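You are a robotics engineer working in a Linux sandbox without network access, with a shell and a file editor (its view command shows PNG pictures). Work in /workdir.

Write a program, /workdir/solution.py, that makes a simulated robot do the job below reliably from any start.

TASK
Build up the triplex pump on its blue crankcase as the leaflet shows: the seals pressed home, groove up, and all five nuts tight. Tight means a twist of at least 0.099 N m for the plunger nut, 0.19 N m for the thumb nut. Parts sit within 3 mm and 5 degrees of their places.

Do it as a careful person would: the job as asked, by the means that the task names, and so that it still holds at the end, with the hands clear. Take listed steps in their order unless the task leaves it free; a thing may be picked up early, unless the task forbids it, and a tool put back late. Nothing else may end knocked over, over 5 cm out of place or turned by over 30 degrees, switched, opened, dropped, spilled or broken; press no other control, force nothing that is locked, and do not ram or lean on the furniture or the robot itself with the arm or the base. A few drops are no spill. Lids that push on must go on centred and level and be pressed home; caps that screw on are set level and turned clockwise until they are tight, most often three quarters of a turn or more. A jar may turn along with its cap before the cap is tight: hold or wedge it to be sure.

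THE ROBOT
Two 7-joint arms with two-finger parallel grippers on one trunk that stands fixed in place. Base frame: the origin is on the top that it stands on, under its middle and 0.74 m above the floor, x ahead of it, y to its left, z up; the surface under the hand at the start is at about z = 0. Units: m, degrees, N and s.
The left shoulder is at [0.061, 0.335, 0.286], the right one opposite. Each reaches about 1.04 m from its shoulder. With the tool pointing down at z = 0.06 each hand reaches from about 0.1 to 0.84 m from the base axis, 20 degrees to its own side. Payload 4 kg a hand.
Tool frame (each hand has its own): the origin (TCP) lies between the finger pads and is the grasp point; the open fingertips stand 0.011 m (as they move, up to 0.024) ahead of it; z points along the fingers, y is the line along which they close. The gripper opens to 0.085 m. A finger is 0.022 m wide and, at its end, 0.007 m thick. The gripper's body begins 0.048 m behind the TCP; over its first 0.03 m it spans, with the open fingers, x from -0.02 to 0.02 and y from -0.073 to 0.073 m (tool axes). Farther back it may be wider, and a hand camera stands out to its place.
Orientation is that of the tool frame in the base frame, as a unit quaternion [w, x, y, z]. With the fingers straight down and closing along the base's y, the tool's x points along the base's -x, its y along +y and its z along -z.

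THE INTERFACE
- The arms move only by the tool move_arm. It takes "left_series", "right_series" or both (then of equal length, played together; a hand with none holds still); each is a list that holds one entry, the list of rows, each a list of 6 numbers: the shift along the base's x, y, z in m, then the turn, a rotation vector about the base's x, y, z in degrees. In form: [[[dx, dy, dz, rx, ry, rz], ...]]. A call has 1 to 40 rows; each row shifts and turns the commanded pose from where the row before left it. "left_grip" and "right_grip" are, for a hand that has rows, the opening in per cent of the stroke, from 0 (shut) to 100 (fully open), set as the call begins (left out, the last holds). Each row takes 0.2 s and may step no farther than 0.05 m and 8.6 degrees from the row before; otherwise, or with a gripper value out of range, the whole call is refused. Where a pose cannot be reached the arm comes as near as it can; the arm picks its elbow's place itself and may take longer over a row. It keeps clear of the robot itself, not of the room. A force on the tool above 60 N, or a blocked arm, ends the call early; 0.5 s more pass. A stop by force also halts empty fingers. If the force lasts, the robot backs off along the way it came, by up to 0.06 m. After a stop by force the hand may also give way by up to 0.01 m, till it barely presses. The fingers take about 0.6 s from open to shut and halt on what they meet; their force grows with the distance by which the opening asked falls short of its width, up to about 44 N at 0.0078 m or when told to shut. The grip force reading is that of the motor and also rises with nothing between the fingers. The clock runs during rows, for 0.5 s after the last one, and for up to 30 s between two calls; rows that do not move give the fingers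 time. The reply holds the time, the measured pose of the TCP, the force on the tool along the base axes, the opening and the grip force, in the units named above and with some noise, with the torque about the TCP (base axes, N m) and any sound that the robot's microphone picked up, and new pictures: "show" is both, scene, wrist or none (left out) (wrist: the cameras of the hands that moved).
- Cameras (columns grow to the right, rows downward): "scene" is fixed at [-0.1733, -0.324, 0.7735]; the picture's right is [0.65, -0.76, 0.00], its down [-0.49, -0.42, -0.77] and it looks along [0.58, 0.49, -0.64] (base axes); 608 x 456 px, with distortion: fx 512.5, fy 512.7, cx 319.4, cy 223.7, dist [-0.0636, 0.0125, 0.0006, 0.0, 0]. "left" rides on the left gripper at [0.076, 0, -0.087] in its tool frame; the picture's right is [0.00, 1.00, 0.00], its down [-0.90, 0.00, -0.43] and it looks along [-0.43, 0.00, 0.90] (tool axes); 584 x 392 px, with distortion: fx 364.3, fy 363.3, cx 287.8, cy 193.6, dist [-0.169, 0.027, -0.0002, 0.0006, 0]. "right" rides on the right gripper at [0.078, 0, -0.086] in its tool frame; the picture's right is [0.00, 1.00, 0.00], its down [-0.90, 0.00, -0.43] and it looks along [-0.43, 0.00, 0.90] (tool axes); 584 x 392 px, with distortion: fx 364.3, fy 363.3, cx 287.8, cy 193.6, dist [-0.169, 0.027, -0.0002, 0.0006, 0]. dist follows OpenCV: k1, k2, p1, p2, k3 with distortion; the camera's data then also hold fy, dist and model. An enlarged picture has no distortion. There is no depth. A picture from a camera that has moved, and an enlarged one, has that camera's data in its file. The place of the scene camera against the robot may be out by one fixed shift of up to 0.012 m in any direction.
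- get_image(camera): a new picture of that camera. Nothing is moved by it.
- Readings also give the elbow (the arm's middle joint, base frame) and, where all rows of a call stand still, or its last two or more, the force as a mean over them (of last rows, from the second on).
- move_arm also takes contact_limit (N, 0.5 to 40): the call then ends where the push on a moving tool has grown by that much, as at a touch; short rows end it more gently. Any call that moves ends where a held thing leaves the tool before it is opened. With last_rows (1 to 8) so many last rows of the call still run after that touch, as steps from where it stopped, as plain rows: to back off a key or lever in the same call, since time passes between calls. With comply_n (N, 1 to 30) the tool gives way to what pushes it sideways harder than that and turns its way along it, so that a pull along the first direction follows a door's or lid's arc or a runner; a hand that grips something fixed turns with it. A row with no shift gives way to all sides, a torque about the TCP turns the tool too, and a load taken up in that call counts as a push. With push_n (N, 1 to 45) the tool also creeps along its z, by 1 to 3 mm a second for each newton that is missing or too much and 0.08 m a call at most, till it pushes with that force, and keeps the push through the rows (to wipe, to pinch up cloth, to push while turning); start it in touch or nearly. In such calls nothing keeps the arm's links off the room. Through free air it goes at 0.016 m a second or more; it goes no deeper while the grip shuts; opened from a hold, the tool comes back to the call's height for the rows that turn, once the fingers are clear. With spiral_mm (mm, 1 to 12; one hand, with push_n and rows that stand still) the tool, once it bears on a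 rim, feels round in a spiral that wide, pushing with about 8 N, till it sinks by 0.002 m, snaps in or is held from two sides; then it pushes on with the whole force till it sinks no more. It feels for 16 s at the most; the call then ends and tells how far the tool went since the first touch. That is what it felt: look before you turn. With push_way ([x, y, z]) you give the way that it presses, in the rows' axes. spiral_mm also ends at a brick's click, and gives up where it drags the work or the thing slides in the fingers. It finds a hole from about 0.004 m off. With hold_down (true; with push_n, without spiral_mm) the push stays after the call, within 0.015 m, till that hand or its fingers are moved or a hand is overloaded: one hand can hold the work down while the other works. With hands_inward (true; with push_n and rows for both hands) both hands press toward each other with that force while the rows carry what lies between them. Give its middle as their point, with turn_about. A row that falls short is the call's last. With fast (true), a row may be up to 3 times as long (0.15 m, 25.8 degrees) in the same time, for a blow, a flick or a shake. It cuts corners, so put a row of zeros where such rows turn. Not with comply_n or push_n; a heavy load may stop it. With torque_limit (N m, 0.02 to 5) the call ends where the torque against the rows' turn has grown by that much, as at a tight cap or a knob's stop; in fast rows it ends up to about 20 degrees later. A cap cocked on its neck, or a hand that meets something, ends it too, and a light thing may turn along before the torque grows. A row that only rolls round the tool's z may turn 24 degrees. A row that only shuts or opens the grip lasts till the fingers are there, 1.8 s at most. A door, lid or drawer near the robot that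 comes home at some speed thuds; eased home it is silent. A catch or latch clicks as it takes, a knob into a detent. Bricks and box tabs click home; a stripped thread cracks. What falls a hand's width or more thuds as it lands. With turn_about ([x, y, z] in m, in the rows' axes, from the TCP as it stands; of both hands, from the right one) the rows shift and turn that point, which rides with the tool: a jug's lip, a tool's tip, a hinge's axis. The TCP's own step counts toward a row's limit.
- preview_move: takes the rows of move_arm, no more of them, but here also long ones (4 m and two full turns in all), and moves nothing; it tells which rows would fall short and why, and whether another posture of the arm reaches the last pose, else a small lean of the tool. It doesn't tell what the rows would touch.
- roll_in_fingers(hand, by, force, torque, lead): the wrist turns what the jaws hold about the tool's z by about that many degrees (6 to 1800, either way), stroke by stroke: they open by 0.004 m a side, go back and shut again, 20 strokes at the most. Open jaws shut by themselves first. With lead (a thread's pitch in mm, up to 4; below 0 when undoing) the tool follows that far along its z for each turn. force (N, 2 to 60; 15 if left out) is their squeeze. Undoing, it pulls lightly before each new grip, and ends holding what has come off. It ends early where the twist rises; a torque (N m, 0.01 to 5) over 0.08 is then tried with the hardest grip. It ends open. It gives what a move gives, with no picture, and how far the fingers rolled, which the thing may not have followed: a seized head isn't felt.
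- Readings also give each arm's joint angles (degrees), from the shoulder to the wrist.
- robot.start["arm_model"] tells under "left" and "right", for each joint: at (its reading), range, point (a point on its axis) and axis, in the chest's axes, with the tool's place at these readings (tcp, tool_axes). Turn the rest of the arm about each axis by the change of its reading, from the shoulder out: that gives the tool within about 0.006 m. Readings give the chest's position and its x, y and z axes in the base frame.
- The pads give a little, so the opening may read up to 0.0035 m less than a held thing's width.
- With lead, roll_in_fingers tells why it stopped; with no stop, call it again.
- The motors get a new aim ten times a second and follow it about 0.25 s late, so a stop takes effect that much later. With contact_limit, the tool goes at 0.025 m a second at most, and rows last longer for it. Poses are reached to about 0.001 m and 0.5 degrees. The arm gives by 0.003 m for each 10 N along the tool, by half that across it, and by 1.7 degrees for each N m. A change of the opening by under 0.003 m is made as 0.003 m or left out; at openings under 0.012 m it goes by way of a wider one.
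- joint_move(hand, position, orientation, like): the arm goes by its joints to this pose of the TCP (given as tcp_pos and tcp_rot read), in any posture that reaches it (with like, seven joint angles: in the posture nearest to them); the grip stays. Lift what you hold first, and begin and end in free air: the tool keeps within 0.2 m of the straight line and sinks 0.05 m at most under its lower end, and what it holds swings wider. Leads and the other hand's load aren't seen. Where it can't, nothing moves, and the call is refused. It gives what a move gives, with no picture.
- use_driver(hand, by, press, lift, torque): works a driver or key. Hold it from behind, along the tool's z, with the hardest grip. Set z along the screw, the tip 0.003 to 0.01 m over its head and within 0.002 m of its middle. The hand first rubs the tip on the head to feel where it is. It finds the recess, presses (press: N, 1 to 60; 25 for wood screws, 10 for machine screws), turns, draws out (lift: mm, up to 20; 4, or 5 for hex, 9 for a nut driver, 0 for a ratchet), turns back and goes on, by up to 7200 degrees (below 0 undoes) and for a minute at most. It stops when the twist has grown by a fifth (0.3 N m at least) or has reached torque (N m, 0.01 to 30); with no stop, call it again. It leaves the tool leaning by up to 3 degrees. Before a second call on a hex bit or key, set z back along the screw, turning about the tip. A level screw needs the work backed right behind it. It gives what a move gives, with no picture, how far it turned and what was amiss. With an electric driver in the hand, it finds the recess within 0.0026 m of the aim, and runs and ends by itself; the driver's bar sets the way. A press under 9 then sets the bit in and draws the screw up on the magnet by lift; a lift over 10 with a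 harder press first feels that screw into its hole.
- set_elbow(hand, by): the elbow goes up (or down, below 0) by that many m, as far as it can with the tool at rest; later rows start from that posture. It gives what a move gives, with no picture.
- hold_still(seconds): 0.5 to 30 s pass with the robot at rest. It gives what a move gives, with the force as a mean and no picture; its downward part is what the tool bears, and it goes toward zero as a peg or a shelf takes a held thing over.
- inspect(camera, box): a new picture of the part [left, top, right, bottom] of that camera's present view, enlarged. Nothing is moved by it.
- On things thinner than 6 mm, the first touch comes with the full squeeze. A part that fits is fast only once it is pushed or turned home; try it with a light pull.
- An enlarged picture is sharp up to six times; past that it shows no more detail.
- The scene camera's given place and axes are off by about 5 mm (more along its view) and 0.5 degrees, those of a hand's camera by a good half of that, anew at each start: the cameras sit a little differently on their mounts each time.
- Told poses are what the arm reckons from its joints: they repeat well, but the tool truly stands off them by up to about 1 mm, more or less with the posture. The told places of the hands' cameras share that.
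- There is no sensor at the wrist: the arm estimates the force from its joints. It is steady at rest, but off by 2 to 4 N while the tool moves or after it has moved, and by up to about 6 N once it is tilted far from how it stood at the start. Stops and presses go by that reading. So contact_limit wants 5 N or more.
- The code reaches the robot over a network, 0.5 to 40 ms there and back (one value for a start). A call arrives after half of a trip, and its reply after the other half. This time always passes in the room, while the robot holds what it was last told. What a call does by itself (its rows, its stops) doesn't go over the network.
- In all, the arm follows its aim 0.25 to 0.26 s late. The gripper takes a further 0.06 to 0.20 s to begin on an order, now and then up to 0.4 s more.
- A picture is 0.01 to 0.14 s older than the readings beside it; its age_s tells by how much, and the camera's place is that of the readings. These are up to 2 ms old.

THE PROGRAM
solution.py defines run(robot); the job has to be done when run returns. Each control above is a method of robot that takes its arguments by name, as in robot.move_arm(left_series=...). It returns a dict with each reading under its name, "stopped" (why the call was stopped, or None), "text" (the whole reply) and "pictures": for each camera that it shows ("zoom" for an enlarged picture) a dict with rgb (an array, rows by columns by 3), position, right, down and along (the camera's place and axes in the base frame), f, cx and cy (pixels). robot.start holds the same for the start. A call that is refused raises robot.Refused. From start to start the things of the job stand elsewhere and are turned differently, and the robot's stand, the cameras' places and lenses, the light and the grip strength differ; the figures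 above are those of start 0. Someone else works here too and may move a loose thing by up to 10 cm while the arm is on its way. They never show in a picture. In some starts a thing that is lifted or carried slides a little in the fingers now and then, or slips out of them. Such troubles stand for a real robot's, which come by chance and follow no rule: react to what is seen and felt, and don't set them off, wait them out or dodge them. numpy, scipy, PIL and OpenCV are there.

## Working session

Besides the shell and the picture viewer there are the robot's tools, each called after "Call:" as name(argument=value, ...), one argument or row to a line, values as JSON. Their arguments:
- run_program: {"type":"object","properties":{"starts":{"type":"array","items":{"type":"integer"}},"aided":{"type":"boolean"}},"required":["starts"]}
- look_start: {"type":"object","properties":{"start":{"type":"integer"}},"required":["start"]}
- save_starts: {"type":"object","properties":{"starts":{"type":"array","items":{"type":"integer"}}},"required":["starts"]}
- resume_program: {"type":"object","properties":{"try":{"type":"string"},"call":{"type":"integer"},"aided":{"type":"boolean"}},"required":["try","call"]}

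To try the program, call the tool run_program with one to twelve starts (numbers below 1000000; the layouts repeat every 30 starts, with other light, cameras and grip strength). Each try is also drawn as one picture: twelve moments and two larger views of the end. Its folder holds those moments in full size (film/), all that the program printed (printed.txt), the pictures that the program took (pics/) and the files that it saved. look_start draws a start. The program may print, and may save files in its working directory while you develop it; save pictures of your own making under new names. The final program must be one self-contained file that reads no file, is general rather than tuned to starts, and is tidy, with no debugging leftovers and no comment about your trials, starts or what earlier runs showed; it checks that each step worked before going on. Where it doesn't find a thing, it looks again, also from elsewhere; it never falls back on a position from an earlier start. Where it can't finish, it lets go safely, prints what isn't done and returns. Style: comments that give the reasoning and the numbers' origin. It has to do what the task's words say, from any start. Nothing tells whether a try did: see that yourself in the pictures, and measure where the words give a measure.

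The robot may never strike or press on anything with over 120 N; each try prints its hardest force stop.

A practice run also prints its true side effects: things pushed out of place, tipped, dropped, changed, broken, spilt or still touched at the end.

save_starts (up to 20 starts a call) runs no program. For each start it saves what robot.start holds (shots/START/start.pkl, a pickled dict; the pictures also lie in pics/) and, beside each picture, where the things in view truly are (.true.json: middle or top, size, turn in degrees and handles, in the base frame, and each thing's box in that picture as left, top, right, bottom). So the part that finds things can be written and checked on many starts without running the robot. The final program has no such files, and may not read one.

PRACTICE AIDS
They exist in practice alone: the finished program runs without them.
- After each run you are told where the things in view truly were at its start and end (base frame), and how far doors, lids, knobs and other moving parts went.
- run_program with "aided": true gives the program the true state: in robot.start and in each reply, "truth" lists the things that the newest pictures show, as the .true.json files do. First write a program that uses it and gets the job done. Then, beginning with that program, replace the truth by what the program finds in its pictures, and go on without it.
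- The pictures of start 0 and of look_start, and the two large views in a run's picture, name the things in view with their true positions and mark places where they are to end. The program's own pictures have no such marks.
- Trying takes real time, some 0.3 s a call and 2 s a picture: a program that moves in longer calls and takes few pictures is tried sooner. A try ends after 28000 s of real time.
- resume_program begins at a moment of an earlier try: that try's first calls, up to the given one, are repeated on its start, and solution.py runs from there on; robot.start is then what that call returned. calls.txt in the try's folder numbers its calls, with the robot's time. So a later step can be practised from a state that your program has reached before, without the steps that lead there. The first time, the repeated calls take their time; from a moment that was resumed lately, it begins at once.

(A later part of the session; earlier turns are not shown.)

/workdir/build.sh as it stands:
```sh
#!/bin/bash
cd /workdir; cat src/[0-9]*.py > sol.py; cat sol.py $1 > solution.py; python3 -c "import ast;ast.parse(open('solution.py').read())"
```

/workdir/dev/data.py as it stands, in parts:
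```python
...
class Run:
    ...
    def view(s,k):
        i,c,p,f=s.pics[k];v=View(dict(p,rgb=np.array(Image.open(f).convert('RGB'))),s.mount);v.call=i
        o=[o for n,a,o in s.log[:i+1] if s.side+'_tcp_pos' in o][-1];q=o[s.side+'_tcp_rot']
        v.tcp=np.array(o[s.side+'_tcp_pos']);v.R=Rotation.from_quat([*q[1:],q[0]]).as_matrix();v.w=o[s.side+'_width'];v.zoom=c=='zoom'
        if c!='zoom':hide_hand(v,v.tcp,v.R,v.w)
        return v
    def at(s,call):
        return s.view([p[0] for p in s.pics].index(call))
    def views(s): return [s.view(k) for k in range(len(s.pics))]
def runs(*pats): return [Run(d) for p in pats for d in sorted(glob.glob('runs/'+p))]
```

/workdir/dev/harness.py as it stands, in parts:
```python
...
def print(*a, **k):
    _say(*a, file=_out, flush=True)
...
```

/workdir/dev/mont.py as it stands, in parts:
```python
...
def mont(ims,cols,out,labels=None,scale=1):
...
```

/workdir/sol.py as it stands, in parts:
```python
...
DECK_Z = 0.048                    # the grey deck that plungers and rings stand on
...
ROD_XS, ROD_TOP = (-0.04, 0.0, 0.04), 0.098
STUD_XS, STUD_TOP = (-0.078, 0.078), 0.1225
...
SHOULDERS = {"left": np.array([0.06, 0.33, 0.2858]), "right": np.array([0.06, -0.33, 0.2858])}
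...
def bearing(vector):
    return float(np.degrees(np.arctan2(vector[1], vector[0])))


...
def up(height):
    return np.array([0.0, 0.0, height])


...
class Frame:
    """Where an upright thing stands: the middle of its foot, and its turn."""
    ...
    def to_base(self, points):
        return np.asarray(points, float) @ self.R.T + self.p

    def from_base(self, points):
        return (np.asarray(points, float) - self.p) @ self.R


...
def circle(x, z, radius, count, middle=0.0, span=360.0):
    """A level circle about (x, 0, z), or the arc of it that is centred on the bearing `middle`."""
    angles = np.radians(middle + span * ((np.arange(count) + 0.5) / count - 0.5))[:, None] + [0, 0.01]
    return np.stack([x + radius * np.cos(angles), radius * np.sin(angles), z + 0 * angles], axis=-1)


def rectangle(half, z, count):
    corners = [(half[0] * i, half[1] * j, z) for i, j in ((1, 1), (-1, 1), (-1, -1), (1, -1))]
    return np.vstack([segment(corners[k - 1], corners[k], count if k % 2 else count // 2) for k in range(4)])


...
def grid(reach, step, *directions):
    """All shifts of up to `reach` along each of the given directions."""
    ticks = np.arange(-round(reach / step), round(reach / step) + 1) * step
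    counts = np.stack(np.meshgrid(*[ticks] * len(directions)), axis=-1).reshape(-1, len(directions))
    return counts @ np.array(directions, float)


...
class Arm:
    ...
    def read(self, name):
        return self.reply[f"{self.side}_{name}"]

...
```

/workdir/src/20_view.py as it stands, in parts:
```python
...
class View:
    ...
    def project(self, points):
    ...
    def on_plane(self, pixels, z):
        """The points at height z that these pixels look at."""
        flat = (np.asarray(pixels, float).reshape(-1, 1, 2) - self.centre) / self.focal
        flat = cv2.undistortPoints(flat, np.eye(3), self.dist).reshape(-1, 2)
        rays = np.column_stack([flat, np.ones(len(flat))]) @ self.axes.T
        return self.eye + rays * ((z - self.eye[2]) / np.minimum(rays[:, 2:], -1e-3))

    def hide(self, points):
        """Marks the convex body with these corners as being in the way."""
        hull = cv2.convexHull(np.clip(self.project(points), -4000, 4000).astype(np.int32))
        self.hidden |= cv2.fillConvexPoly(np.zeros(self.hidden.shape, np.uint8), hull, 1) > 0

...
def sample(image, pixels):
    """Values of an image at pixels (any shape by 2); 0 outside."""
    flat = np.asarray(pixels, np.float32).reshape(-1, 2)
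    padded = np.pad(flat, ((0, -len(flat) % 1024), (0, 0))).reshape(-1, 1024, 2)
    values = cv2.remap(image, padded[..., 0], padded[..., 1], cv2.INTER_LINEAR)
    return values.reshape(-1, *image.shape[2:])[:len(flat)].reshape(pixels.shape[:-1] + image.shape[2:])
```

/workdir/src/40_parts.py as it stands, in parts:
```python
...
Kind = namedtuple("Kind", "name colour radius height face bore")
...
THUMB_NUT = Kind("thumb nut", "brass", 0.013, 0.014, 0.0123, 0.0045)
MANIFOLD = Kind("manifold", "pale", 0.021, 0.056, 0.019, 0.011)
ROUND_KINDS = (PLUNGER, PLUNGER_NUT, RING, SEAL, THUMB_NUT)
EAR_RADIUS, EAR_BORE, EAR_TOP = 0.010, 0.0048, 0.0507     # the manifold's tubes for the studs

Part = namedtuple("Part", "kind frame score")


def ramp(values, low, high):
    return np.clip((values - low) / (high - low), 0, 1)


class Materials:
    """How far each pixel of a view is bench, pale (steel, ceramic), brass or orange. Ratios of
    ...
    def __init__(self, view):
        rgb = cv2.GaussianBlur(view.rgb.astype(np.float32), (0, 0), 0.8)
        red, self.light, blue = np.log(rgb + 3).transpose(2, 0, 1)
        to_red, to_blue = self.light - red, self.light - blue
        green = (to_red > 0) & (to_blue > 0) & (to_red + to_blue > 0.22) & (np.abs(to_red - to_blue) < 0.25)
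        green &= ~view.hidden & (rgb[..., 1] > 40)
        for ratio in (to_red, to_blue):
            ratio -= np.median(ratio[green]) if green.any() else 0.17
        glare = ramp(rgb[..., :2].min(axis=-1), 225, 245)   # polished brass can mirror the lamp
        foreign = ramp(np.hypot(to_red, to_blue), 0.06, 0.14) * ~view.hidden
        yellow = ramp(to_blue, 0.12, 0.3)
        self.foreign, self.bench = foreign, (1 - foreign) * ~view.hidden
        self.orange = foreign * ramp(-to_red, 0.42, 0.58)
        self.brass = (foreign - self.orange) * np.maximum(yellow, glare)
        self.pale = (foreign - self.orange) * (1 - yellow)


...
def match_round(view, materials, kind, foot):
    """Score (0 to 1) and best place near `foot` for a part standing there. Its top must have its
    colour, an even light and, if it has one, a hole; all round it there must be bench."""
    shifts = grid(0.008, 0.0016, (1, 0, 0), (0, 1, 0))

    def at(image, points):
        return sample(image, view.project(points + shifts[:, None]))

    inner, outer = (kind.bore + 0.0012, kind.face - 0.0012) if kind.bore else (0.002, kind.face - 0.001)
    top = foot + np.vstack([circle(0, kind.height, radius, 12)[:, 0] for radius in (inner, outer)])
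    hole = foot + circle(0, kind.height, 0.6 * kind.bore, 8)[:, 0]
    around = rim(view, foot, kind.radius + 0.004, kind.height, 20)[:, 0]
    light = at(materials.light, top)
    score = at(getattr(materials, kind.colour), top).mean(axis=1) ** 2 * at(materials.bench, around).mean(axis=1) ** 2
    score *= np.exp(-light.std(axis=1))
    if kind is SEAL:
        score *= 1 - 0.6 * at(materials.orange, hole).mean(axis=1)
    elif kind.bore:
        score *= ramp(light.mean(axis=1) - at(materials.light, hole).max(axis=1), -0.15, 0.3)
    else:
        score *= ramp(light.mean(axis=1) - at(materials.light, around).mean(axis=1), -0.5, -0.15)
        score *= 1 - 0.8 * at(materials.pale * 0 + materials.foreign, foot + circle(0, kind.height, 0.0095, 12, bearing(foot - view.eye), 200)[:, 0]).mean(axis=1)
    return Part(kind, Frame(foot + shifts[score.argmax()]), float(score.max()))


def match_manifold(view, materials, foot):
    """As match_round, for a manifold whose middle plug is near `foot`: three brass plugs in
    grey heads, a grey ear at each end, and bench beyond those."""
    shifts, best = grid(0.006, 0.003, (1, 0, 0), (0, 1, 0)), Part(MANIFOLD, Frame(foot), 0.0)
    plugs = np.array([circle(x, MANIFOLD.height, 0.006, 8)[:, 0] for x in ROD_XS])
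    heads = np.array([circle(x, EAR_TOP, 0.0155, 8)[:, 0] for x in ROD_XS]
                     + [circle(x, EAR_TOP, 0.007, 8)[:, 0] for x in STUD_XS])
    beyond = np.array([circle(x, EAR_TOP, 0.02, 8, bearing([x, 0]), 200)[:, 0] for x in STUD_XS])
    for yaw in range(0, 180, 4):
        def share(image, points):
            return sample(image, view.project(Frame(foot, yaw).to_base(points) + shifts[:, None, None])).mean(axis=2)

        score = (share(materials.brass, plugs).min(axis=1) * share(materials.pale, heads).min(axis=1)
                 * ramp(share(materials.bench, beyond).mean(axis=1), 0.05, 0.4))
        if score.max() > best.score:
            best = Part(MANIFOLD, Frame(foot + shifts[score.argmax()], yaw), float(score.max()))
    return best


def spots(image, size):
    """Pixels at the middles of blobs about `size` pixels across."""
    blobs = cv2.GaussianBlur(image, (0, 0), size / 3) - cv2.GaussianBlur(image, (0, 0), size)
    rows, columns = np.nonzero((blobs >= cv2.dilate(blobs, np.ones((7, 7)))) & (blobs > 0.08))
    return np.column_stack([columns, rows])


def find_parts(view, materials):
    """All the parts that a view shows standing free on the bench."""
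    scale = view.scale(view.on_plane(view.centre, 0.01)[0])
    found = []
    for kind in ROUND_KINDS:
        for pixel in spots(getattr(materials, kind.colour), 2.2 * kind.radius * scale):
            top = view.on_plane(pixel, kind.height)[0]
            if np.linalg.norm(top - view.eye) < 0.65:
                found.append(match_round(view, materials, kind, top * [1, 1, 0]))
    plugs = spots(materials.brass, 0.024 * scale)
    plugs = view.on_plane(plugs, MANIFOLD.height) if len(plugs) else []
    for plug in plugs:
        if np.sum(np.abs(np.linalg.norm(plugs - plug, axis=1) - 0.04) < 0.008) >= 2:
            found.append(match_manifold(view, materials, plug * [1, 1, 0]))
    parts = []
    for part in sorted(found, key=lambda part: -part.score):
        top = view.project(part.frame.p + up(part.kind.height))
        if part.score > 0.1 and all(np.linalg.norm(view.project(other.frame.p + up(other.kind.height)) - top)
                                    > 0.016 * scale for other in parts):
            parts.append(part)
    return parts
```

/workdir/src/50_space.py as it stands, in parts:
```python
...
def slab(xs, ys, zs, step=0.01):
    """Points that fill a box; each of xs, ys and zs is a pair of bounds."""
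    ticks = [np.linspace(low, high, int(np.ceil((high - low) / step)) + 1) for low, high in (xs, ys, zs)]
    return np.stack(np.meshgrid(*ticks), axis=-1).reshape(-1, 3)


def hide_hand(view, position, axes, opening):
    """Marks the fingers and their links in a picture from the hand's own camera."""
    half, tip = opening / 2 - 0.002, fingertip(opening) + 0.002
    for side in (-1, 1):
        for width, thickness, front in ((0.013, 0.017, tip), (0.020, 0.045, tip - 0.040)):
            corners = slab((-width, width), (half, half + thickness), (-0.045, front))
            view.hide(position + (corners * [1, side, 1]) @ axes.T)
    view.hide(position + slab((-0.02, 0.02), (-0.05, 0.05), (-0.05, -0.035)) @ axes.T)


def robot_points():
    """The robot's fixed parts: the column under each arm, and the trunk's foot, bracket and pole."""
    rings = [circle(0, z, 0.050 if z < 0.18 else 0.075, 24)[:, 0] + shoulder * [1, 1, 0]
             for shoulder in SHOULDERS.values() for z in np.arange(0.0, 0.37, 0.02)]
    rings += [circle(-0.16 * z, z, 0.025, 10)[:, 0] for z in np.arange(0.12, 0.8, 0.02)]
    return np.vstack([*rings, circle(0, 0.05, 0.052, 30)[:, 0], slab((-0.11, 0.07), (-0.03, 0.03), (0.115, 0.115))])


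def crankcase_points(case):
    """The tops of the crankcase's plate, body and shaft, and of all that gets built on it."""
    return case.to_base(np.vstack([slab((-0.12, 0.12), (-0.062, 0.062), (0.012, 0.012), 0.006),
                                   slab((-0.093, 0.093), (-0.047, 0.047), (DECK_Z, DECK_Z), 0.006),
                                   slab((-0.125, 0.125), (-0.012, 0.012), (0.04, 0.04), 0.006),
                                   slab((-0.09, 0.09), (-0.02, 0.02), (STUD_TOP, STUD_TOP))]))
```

View /workdir/view/a.png

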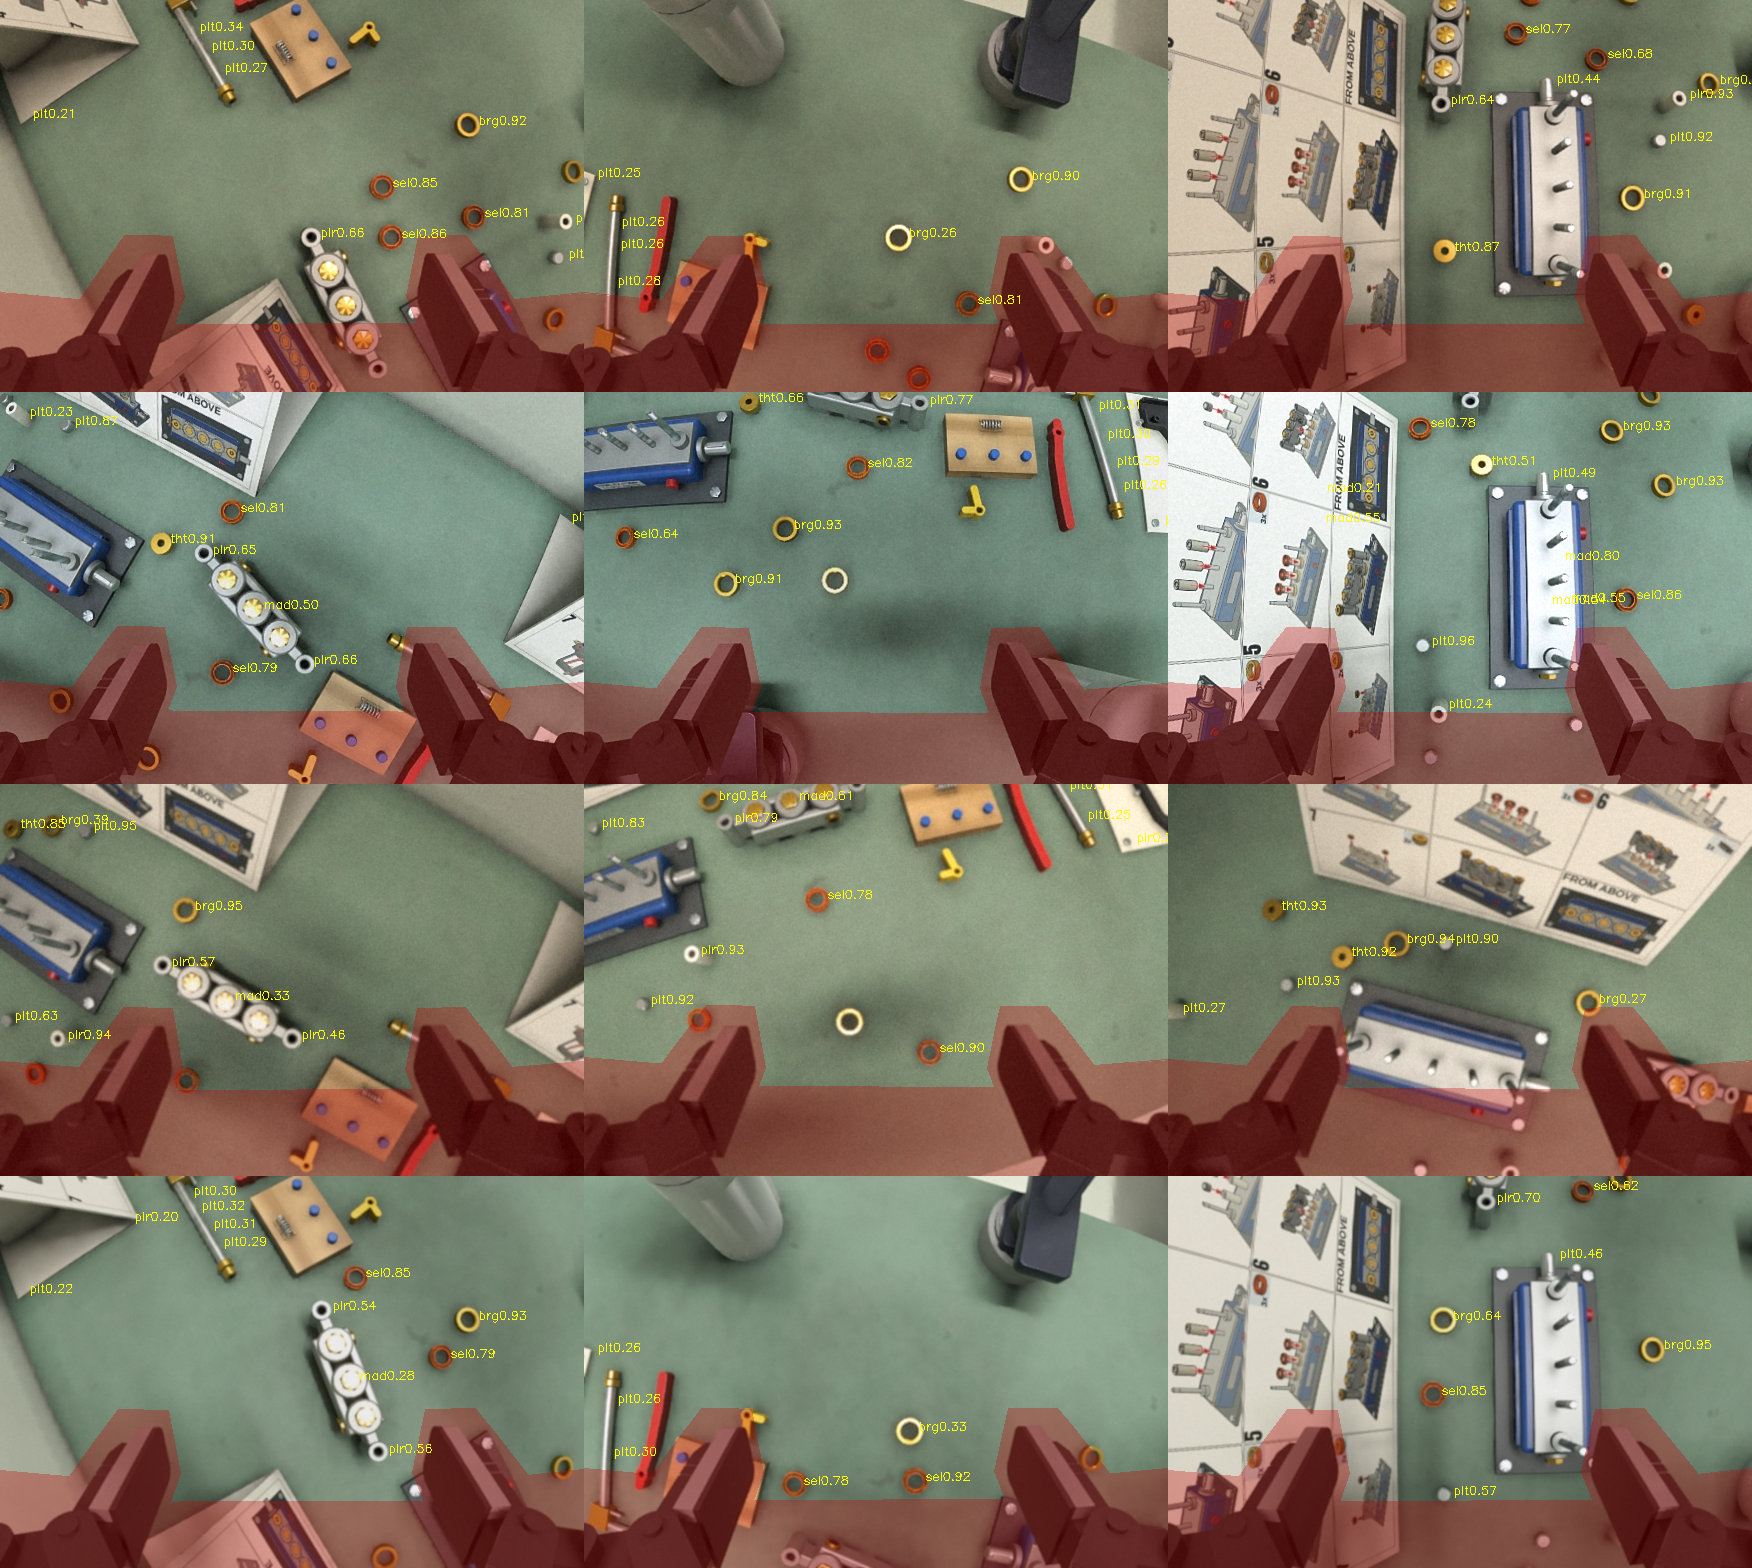

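```bash
cd /workdir && python3 - <<'EOF'
p='src/40_parts.py';s=open(p).read()
s=s.replace('''        glare = ramp(rgb[..., :2].min(axis=-1), 225, 245)   # polished brass can mirror the lamp
''','''        # Polished brass that mirrors the lamp loses its colour and shows only as very bright.
        glare = ramp(rgb[..., 1] / np.percentile(rgb[..., 1], 99.9), 0.8, 0.9)
''')
i=s.index("        score *= 1 - 0.8 * at(materials.pale * 0");j=s.index("    return Part(kind, Frame(foot + shifts")
s=s[:i]+s[j:]
i=s.index("def match_manifold");j=s.index("def spots")
s=s[:i]+'''def match_manifold(view, materials, foot):
    """As match_round, for a manifold whose middle plug is near `foot`: three brass plugs in a
    row, at each end a grey ear with a dark hole, and bench beyond those."""
    shifts, best = grid(0.006, 0.002, (1, 0, 0), (0, 1, 0)), Part(MANIFOLD, Frame(foot), 0.0)
    plugs = np.array([circle(x, MANIFOLD.height, 0.007, 8)[:, 0] for x in ROD_XS])
    ears, holes, beyond = (np.array([circle(x, EAR_TOP, radius, 8, bearing([x, 0]), span)[:, 0] for x in STUD_XS])
                           for radius, span in ((0.0073, 360), (0.002, 360), (0.017, 240)))
    for yaw in range(0, 180, 2):
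        def mean(image, points):
            return sample(image, view.project(Frame(foot, yaw).to_base(points) + shifts[:, None, None])).mean(axis=2)

        score = mean(materials.brass, plugs).min(axis=1)
        if score.max() > max(best.score, 0.3):
            score *= mean(materials.pale, ears).min(axis=1) * ramp(mean(materials.bench, beyond).mean(axis=1), 0.05, 0.4)
            score *= np.tanh((mean(materials.light, ears) - mean(materials.light, holes)).min(axis=1) / 0.6)
            if score.max() > best.score:
                best = Part(MANIFOLD, Frame(foot + shifts[score.argmax()], yaw), float(score.max()))
    return best


'''+s[j:]
i=s.index("def find_parts")
s=s[:i]+'''def find_parts(view, materials):
    """The parts that a view shows standing on the bench; of rival readings, the best."""
    scale = view.scale(view.on_plane(view.centre, 0.01)[0])

    def feet(kind, size):
        pixels = spots(getattr(materials, kind.colour), size * scale)
        tops = view.on_plane(pixels, kind.height) if len(pixels) else np.zeros((0, 3))
        return tops[np.linalg.norm(tops - view.eye, axis=1) < 0.65] * [1, 1, 0]

    found = [match_round(view, materials, kind, foot) for kind in ROUND_KINDS for foot in feet(kind, 2.2 * kind.radius)]
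    plugs = feet(MANIFOLD, 0.024)
    found += [match_manifold(view, materials, plug) for plug in plugs
              if np.sum(np.abs(np.linalg.norm(plugs - plug, axis=1) - 0.04) < 0.01) >= 2]
    parts = []
    for part in sorted(found, key=lambda part: -part.score):
        top = view.project(part.frame.p + up(part.kind.height))
        if part.score > FAINTEST_PART and all(
                np.linalg.norm(view.project(other.frame.p + up(other.kind.height)) - top) > 0.016 * scale for other in parts):
            parts.append(part)
    return parts
'''
s=s.replace('MANIFOLD = Kind("manifold", "pale"','MANIFOLD = Kind("manifold", "brass"')
s=s.replace('Part = namedtuple("Part", "kind frame score")\n','Part = namedtuple("Part", "kind frame score")\nFAINTEST_PART = 0.35              # parts in plain view score 0.75 to 1, bits of other things up to 0.35\n')
open(p,'w').write(s)

p='src/50_space.py';s=open(p).read()
s=s.replace('''        for width, thickness, front in ((0.013, 0.017, tip), (0.020, 0.045, tip - 0.040)):
            corners = slab((-width, width), (half, half + thickness), (-0.045, front))
            view.hide(position + (corners * [1, side, 1]) @ axes.T)
    view.hide(position + slab((-0.02, 0.02), (-0.05, 0.05), (-0.05, -0.035)) @ axes.T)
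''','''        for width, inner, outer, front in ((0.012, 0.0, 0.015, tip), (0.019, -0.004, 0.045, tip - 0.042)):
            corners = slab((-width, width), (half + inner, half + outer), (-0.045, front))
            view.hide(position + (corners * [1, side, 1]) @ axes.T)
''')
s+='''

def part_points(part):
    """Points on the top of a part."""
    if part.kind is MANIFOLD:
        points = [slab((-0.06, 0.06), (-0.021, 0.021), (MANIFOLD.height,) * 2, 0.006),
                  slab((-0.087, 0.087), (-0.009, 0.009), (EAR_TOP, EAR_TOP), 0.006),
                  slab((-0.05, 0.05), (-0.03, 0.03), (0.04, 0.04), 0.02)]      # the ports on its sides
    else:
        points = [circle(0, part.kind.height, k * part.kind.radius, 16)[:, 0] for k in (0.5, 1)]
    return part.frame.to_base(np.vstack(points))


def gap(part, places):
    """How far places on the bench lie outside a part's outline."""
    x, y, _ = np.moveaxis(part.frame.from_base(places), -1, 0)
    if part.kind is MANIFOLD:
        return np.minimum(np.hypot(np.maximum(np.abs(x) - 0.042, 0), y) - 0.024,
                          np.hypot(np.maximum(np.abs(x) - STUD_XS[1], 0), y) - EAR_RADIUS)
    return np.hypot(x, y) - part.kind.radius


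class Bench:
    """What is known of the bench: where the loose parts are, and what else is in the hand's way."""

    CELL = 0.01
    FENCE = 0.36                  # the wall stands close behind the leaflet: the hand stays this side of it

    def __init__(self, case):
        self.case, self.parts = case, []
        xs, ys = np.arange(-0.7, 0.7, self.CELL), np.arange(0.45, -self.FENCE, -self.CELL)
        self.cells = case.to_base(np.stack(np.broadcast_arrays(xs[:, None], ys[None, :], 0.0), axis=-1))
        fence = case.to_base(slab((-0.9, 0.9), (-self.FENCE,) * 2, (0.0, 0.7), 0.03))
        self.fixed = np.vstack([robot_points(), crankcase_points(case), fence])
        # A cell is known once it has been seen bare, or under a thing whose shape is known.
        self.known = (np.abs(xs[:, None]) < 0.135) & (np.abs(ys[None, :]) < 0.072)
        for foot in (*SHOULDERS.values(), up(0)):
            self.known |= np.linalg.norm((self.cells - foot)[..., :2], axis=-1) < 0.065
        self.others = self.other_things()

    def observe(self, view):
        """Takes in a picture: forgets parts that are gone, adds or corrects those that it shows."""
        for box in (((-0.125, 0.125), (-0.064, 0.064), (0.0, 0.01)), ((-0.125, 0.125), (-0.012, 0.012), (0.0, 0.04)),
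                    ((-0.092, 0.092), (-0.045, 0.045), (0.0, DECK_Z)), ((-0.09, 0.09), (-0.012, 0.012), (0.0, 0.125))):
            view.hide(self.case.to_base(slab(*box, step=0.05)))
        materials = Materials(view)
        self.parts = [part for part in self.parts if not self.shown_gone(part, view, materials)]
        for part in find_parts(view, materials):
            self.add(part)
        bare = cv2.erode(cv2.blur(materials.bench, (3, 3)), np.ones((3, 3)))
        near = np.linalg.norm(self.cells - view.eye, axis=-1) < 0.7
        seen = ((sample(bare, view.project(self.cells)) > 0.7) & near).astype(np.uint8)
        self.known |= cv2.morphologyEx(seen, cv2.MORPH_OPEN, np.ones((2, 2))) > 0
        self.others = self.other_things()

    @staticmethod
    def shown_gone(part, view, materials):
        radius = (part.kind.bore + part.kind.face) / 2
        pixels = view.project(part.frame.to_base(circle(0, part.kind.height, radius, 12)[:, 0]))
        return sample(materials.bench, pixels).mean() > 0.75

    def add(self, part):
        """Two parts cannot share a place. The manifold always wins, since its ears look like
        plungers; else the better sighting does, and of two that agree in kind, the newer."""
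        def outranks(new, old):
            if (new.kind is MANIFOLD) != (old.kind is MANIFOLD):
                return new.kind is MANIFOLD
            return new.score > old.score - (0.3 if new.kind is old.kind else 0.0)

        rivals = [old for old in self.parts if min(gap(old, part.frame.p), gap(part, old.frame.p)) < 0.007
                  or old.kind is part.kind is MANIFOLD]
        if all(outranks(part, old) for old in rivals):
            score = max([part.score] + [old.score for old in rivals if old.kind is part.kind])
            self.parts = [old for old in self.parts if not any(old is rival for rival in rivals)]
            self.parts.append(part._replace(score=score))
            self.known |= gap(part, self.cells) < 0.016

    def other_things(self):
        """Points on top of whatever covers the cells that are not known. Small things lie flat,
        under 0.04 m. A wide one is taken for a leaflet, whose board rises away from the robot
        twice as fast as it recedes, up to 0.27 m."""
        unknown = (~self.known).astype(np.uint8)
        wide = cv2.dilate(cv2.morphologyEx(unknown, cv2.MORPH_OPEN, np.ones((13, 13))), np.ones((3, 3))) & unknown
        depth = np.zeros(wide.shape)
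        for row in range(wide.shape[1]):
            depth[:, row] = wide[:, row] * (depth[:, row - 1] + self.CELL)
        heights = np.where(wide, np.minimum(2 * depth, 0.27), 0.04 * unknown)
        return (self.cells + heights[..., None] * up(1))[heights > 0]

    def obstacles(self, but=None):
        return np.vstack([self.fixed, self.others] + [part_points(part) for part in self.parts if part is not but])
'''
open(p,'w').write(s)
EOF
cat > dev/t11.py <<'EOF'
from data import *
ims=[]
for r in runs(*sys.argv[1:]):
    B=Bench(r.case);t0=time.time()
    for v in r.views():
        if v.call>40 or v.zoom: break
        B.observe(v)
    left=dict(r.truth);msg=[]
    for p in B.parts:
        d,key=min((np.hypot(x-p.frame.p[0],y-p.frame.p[1]),(kk,x,y)) for kk,x,y in r.truth)
        if d<.012 and key[0]==p.kind.name and key in left:
            left.pop(key)
            if p.score<.7 or d>.005: msg.append(f"weak {p.kind.name} {p.score:.2f} {d*1000:.0f}mm")
        else: msg.append(f"FALSE {p.kind.name} {p.score:.2f} {r.case.from_base(p.frame.p)[:2].round(2)}")
    print(r.d[5:],f"{time.time()-t0:.1f}s",len(r.truth),'missed',list(left),*msg,sep='; ')
    im=np.zeros((330,560,3),np.uint8)
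    px=lambda P:np.c_[(.7-r.case.from_base(P)[:,0])*400,(r.case.from_base(P)[:,1]+.37)*400].astype(int)
    for (x,y),z in zip(px(B.others),B.others[:,2]):cv2.rectangle(im,(x-2,y-2),(x+1,y+1),(80+int(z*600),60,60),-1)
    for (x,y) in px(B.fixed):cv2.circle(im,(x,y),0,(0,120,255))
    for p in B.parts:
        for (x,y) in px(part_points(p)):cv2.circle(im,(x,y),0,(255,255,0))
    ims.append(im)
mont(ims[:12],3,'view/a.png')
EOF
./build.sh dev/harness.py; python3 dev/t11.py '011*'
```

```text
011_start0; 2.1s; 15; missed; []; FALSE plunger nut 0.43 [-0.53 -0.11]; FALSE plunger nut 0.40 [-0.5  -0.11]; FALSE plunger nut 0.39 [-0.56 -0.35]; FALSE plunger nut 0.36 [-0.47 -0.11]; FALSE plunger nut 0.36 [-0.21 -0.18]; FALSE plunger nut 0.43 [-0.6  -0.02]; FALSE plunger nut 0.41 [-0.61  0.04]; FALSE plunger nut 0.36 [ 0.2  -0.18]
011_start10; 2.3s; 15; missed; []; FALSE plunger nut 0.43 [-0.52 -0.11]; FALSE plunger nut 0.42 [-0.49 -0.11]; FALSE plunger nut 0.39 [-0.56 -0.35]; FALSE plunger nut 0.38 [-0.21 -0.18]; FALSE plunger nut 0.37 [-0.55 -0.11]; FALSE plunger nut 0.49 [-0.6  -0.03]; FALSE plunger nut 0.44 [-0.61  0.04]; FALSE plunger nut 0.51 [0.09 0.38]; FALSE plunger nut 0.36 [ 0.2  -0.18]
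011_start12; 2.3s; 15; missed; []; FALSE plunger nut 0.37 [-0.21 -0.17]; FALSE plunger nut 0.41 [-0.6  0. ]; FALSE plunger nut 0.38 [-0.61  0.05]; FALSE plunger nut 0.37 [-0.66  0.09]; weak brass ring 0.42 3mm; FALSE plunger nut 0.37 [0.19 0.41]; FALSE plunger nut 0.36 [ 0.2  -0.18]
011_start16; 2.2s; 15; missed; [('plunger', 0.024, -0.115), ('plunger', -0.004, -0.182)]; FALSE plunger nut 0.37 [0.28 0.18]; FALSE plunger nut 0.37 [-0.23 -0.17]; FALSE plunger nut 0.36 [-0.56 -0.35]; FALSE plunger nut 0.49 [-0.6  -0.03]; FALSE plunger nut 0.47 [-0.47 -0.11]; FALSE plunger nut 0.45 [-0.59 -0.06]; FALSE plunger nut 0.44 [-0.5  -0.11]; FALSE plunger nut 0.43 [-0.6   0.02]; FALSE plunger nut 0.42 [-0.55 -0.11]; FALSE plunger nut 0.39 [-0.61  0.04]; FALSE plunger nut 0.41 [ 0.18 -0.17]
011_start2; 2.1s; 15; missed; []; weak brass ring 0.47 2mm; FALSE plunger nut 0.46 [-0.51 -0.11]; FALSE plunger nut 0.43 [-0.55 -0.11]; FALSE plunger nut 0.39 [-0.56 -0.35]; FALSE plunger nut 0.36 [-0.19 -0.18]; FALSE plunger nut 0.36 [-0.47 -0.11]; FALSE plunger nut 0.47 [-0.59 -0.04]; FALSE plunger nut 0.39 [-0.61  0.04]; FALSE plunger nut 0.52 [0.04 0.33]; FALSE plunger nut 0.39 [ 0.22 -0.17]
011_start3; 2.5s; 15; missed; []; FALSE plunger nut 0.36 [ 0.2  -0.17]; weak plunger 0.40 1mm; FALSE plunger nut 0.42 [-0.54 -0.11]; FALSE plunger nut 0.40 [-0.51 -0.11]; FALSE plunger nut 0.40 [-0.56 -0.35]; FALSE plunger nut 0.37 [-0.2  -0.18]; FALSE plunger nut 0.35 [-0.47 -0.11]; FALSE plunger nut 0.46 [-0.6  -0.03]; FALSE plunger nut 0.41 [-0.61  0.04]; FALSE plunger nut 0.40 [-0.66  0.09]
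011_start4; 2.2s; 15; missed; []; FALSE plunger nut 0.40 [-0.6 -0. ]; FALSE plunger nut 0.40 [-0.61  0.04]; FALSE plunger nut 0.36 [-0.66  0.1 ]; FALSE plunger nut 0.36 [0.28 0.44]; FALSE plunger nut 0.36 [ 0.2  -0.18]
011_start5; 2.2s; 15; missed; []; FALSE plunger nut 0.36 [-0.2  -0.18]; FALSE plunger nut 0.36 [-0.56 -0.35]; FALSE plunger nut 0.48 [-0.59 -0.05]; FALSE plunger nut 0.45 [-0.6   0.01]; FALSE plunger nut 0.43 [-0.6  -0.01]; FALSE plunger nut 0.37 [-0.61  0.04]; FALSE plunger nut 0.36 [-0.66  0.09]; FALSE plunger nut 0.35 [0.16 0.43]; FALSE plunger nut 0.37 [ 0.21 -0.18]
011_start6; 1.9s; 15; missed; []; FALSE plunger nut 0.35 [-0.2  -0.17]; FALSE plunger nut 0.37 [-0.56 -0.35]; FALSE plunger nut 0.47 [-0.6  -0.01]; FALSE plunger nut 0.46 [-0.59 -0.05]; FALSE plunger nut 0.45 [-0.6   0.02]; FALSE plunger nut 0.40 [-0.61  0.04]; FALSE plunger nut 0.36 [-0.66  0.09]; FALSE plunger nut 0.37 [ 0.2  -0.18]
011_start7; 2.1s; 15; missed; []; FALSE plunger nut 0.38 [-0.56 -0.35]; FALSE plunger nut 0.36 [-0.2  -0.18]; FALSE plunger nut 0.45 [-0.6   0.01]; FALSE plunger nut 0.44 [-0.59 -0.04]; FALSE plunger nut 0.43 [-0.59 -0.06]; FALSE plunger nut 0.40 [-0.61  0.05]; FALSE plunger nut 0.37 [-0.66  0.09]; weak brass ring 0.60 3mm; FALSE plunger nut 0.36 [ 0.2  -0.18]
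011_start8; 2.5s; 15; missed; []; FALSE plunger nut 0.36 [-0.2  -0.18]; FALSE plunger nut 0.41 [-0.6  -0.01]; FALSE plunger nut 0.40 [-0.61  0.04]; FALSE plunger nut 0.38 [-0.66  0.09]; FALSE plunger nut 0.44 [0.18 0.41]; FALSE plunger nut 0.37 [ 0.2  -0.18]
011_start9; 2.3s; 15; missed; []; FALSE plunger nut 0.39 [ 0.19 -0.17]; FALSE plunger nut 0.45 [-0.54 -0.11]; FALSE plunger nut 0.39 [-0.51 -0.11]; FALSE plunger nut 0.39 [-0.56 -0.35]; FALSE plunger nut 0.37 [-0.22 -0.17]; FALSE plunger nut 0.45 [-0.59 -0.04]; FALSE plunger nut 0.40 [-0.61  0.05]; FALSE plunger nut 0.39 [-0.6   0.02]; FALSE plunger nut 0.39 [-0.66  0.1 ]; FALSE plunger nut 0.37 [0.09 0.15]
```

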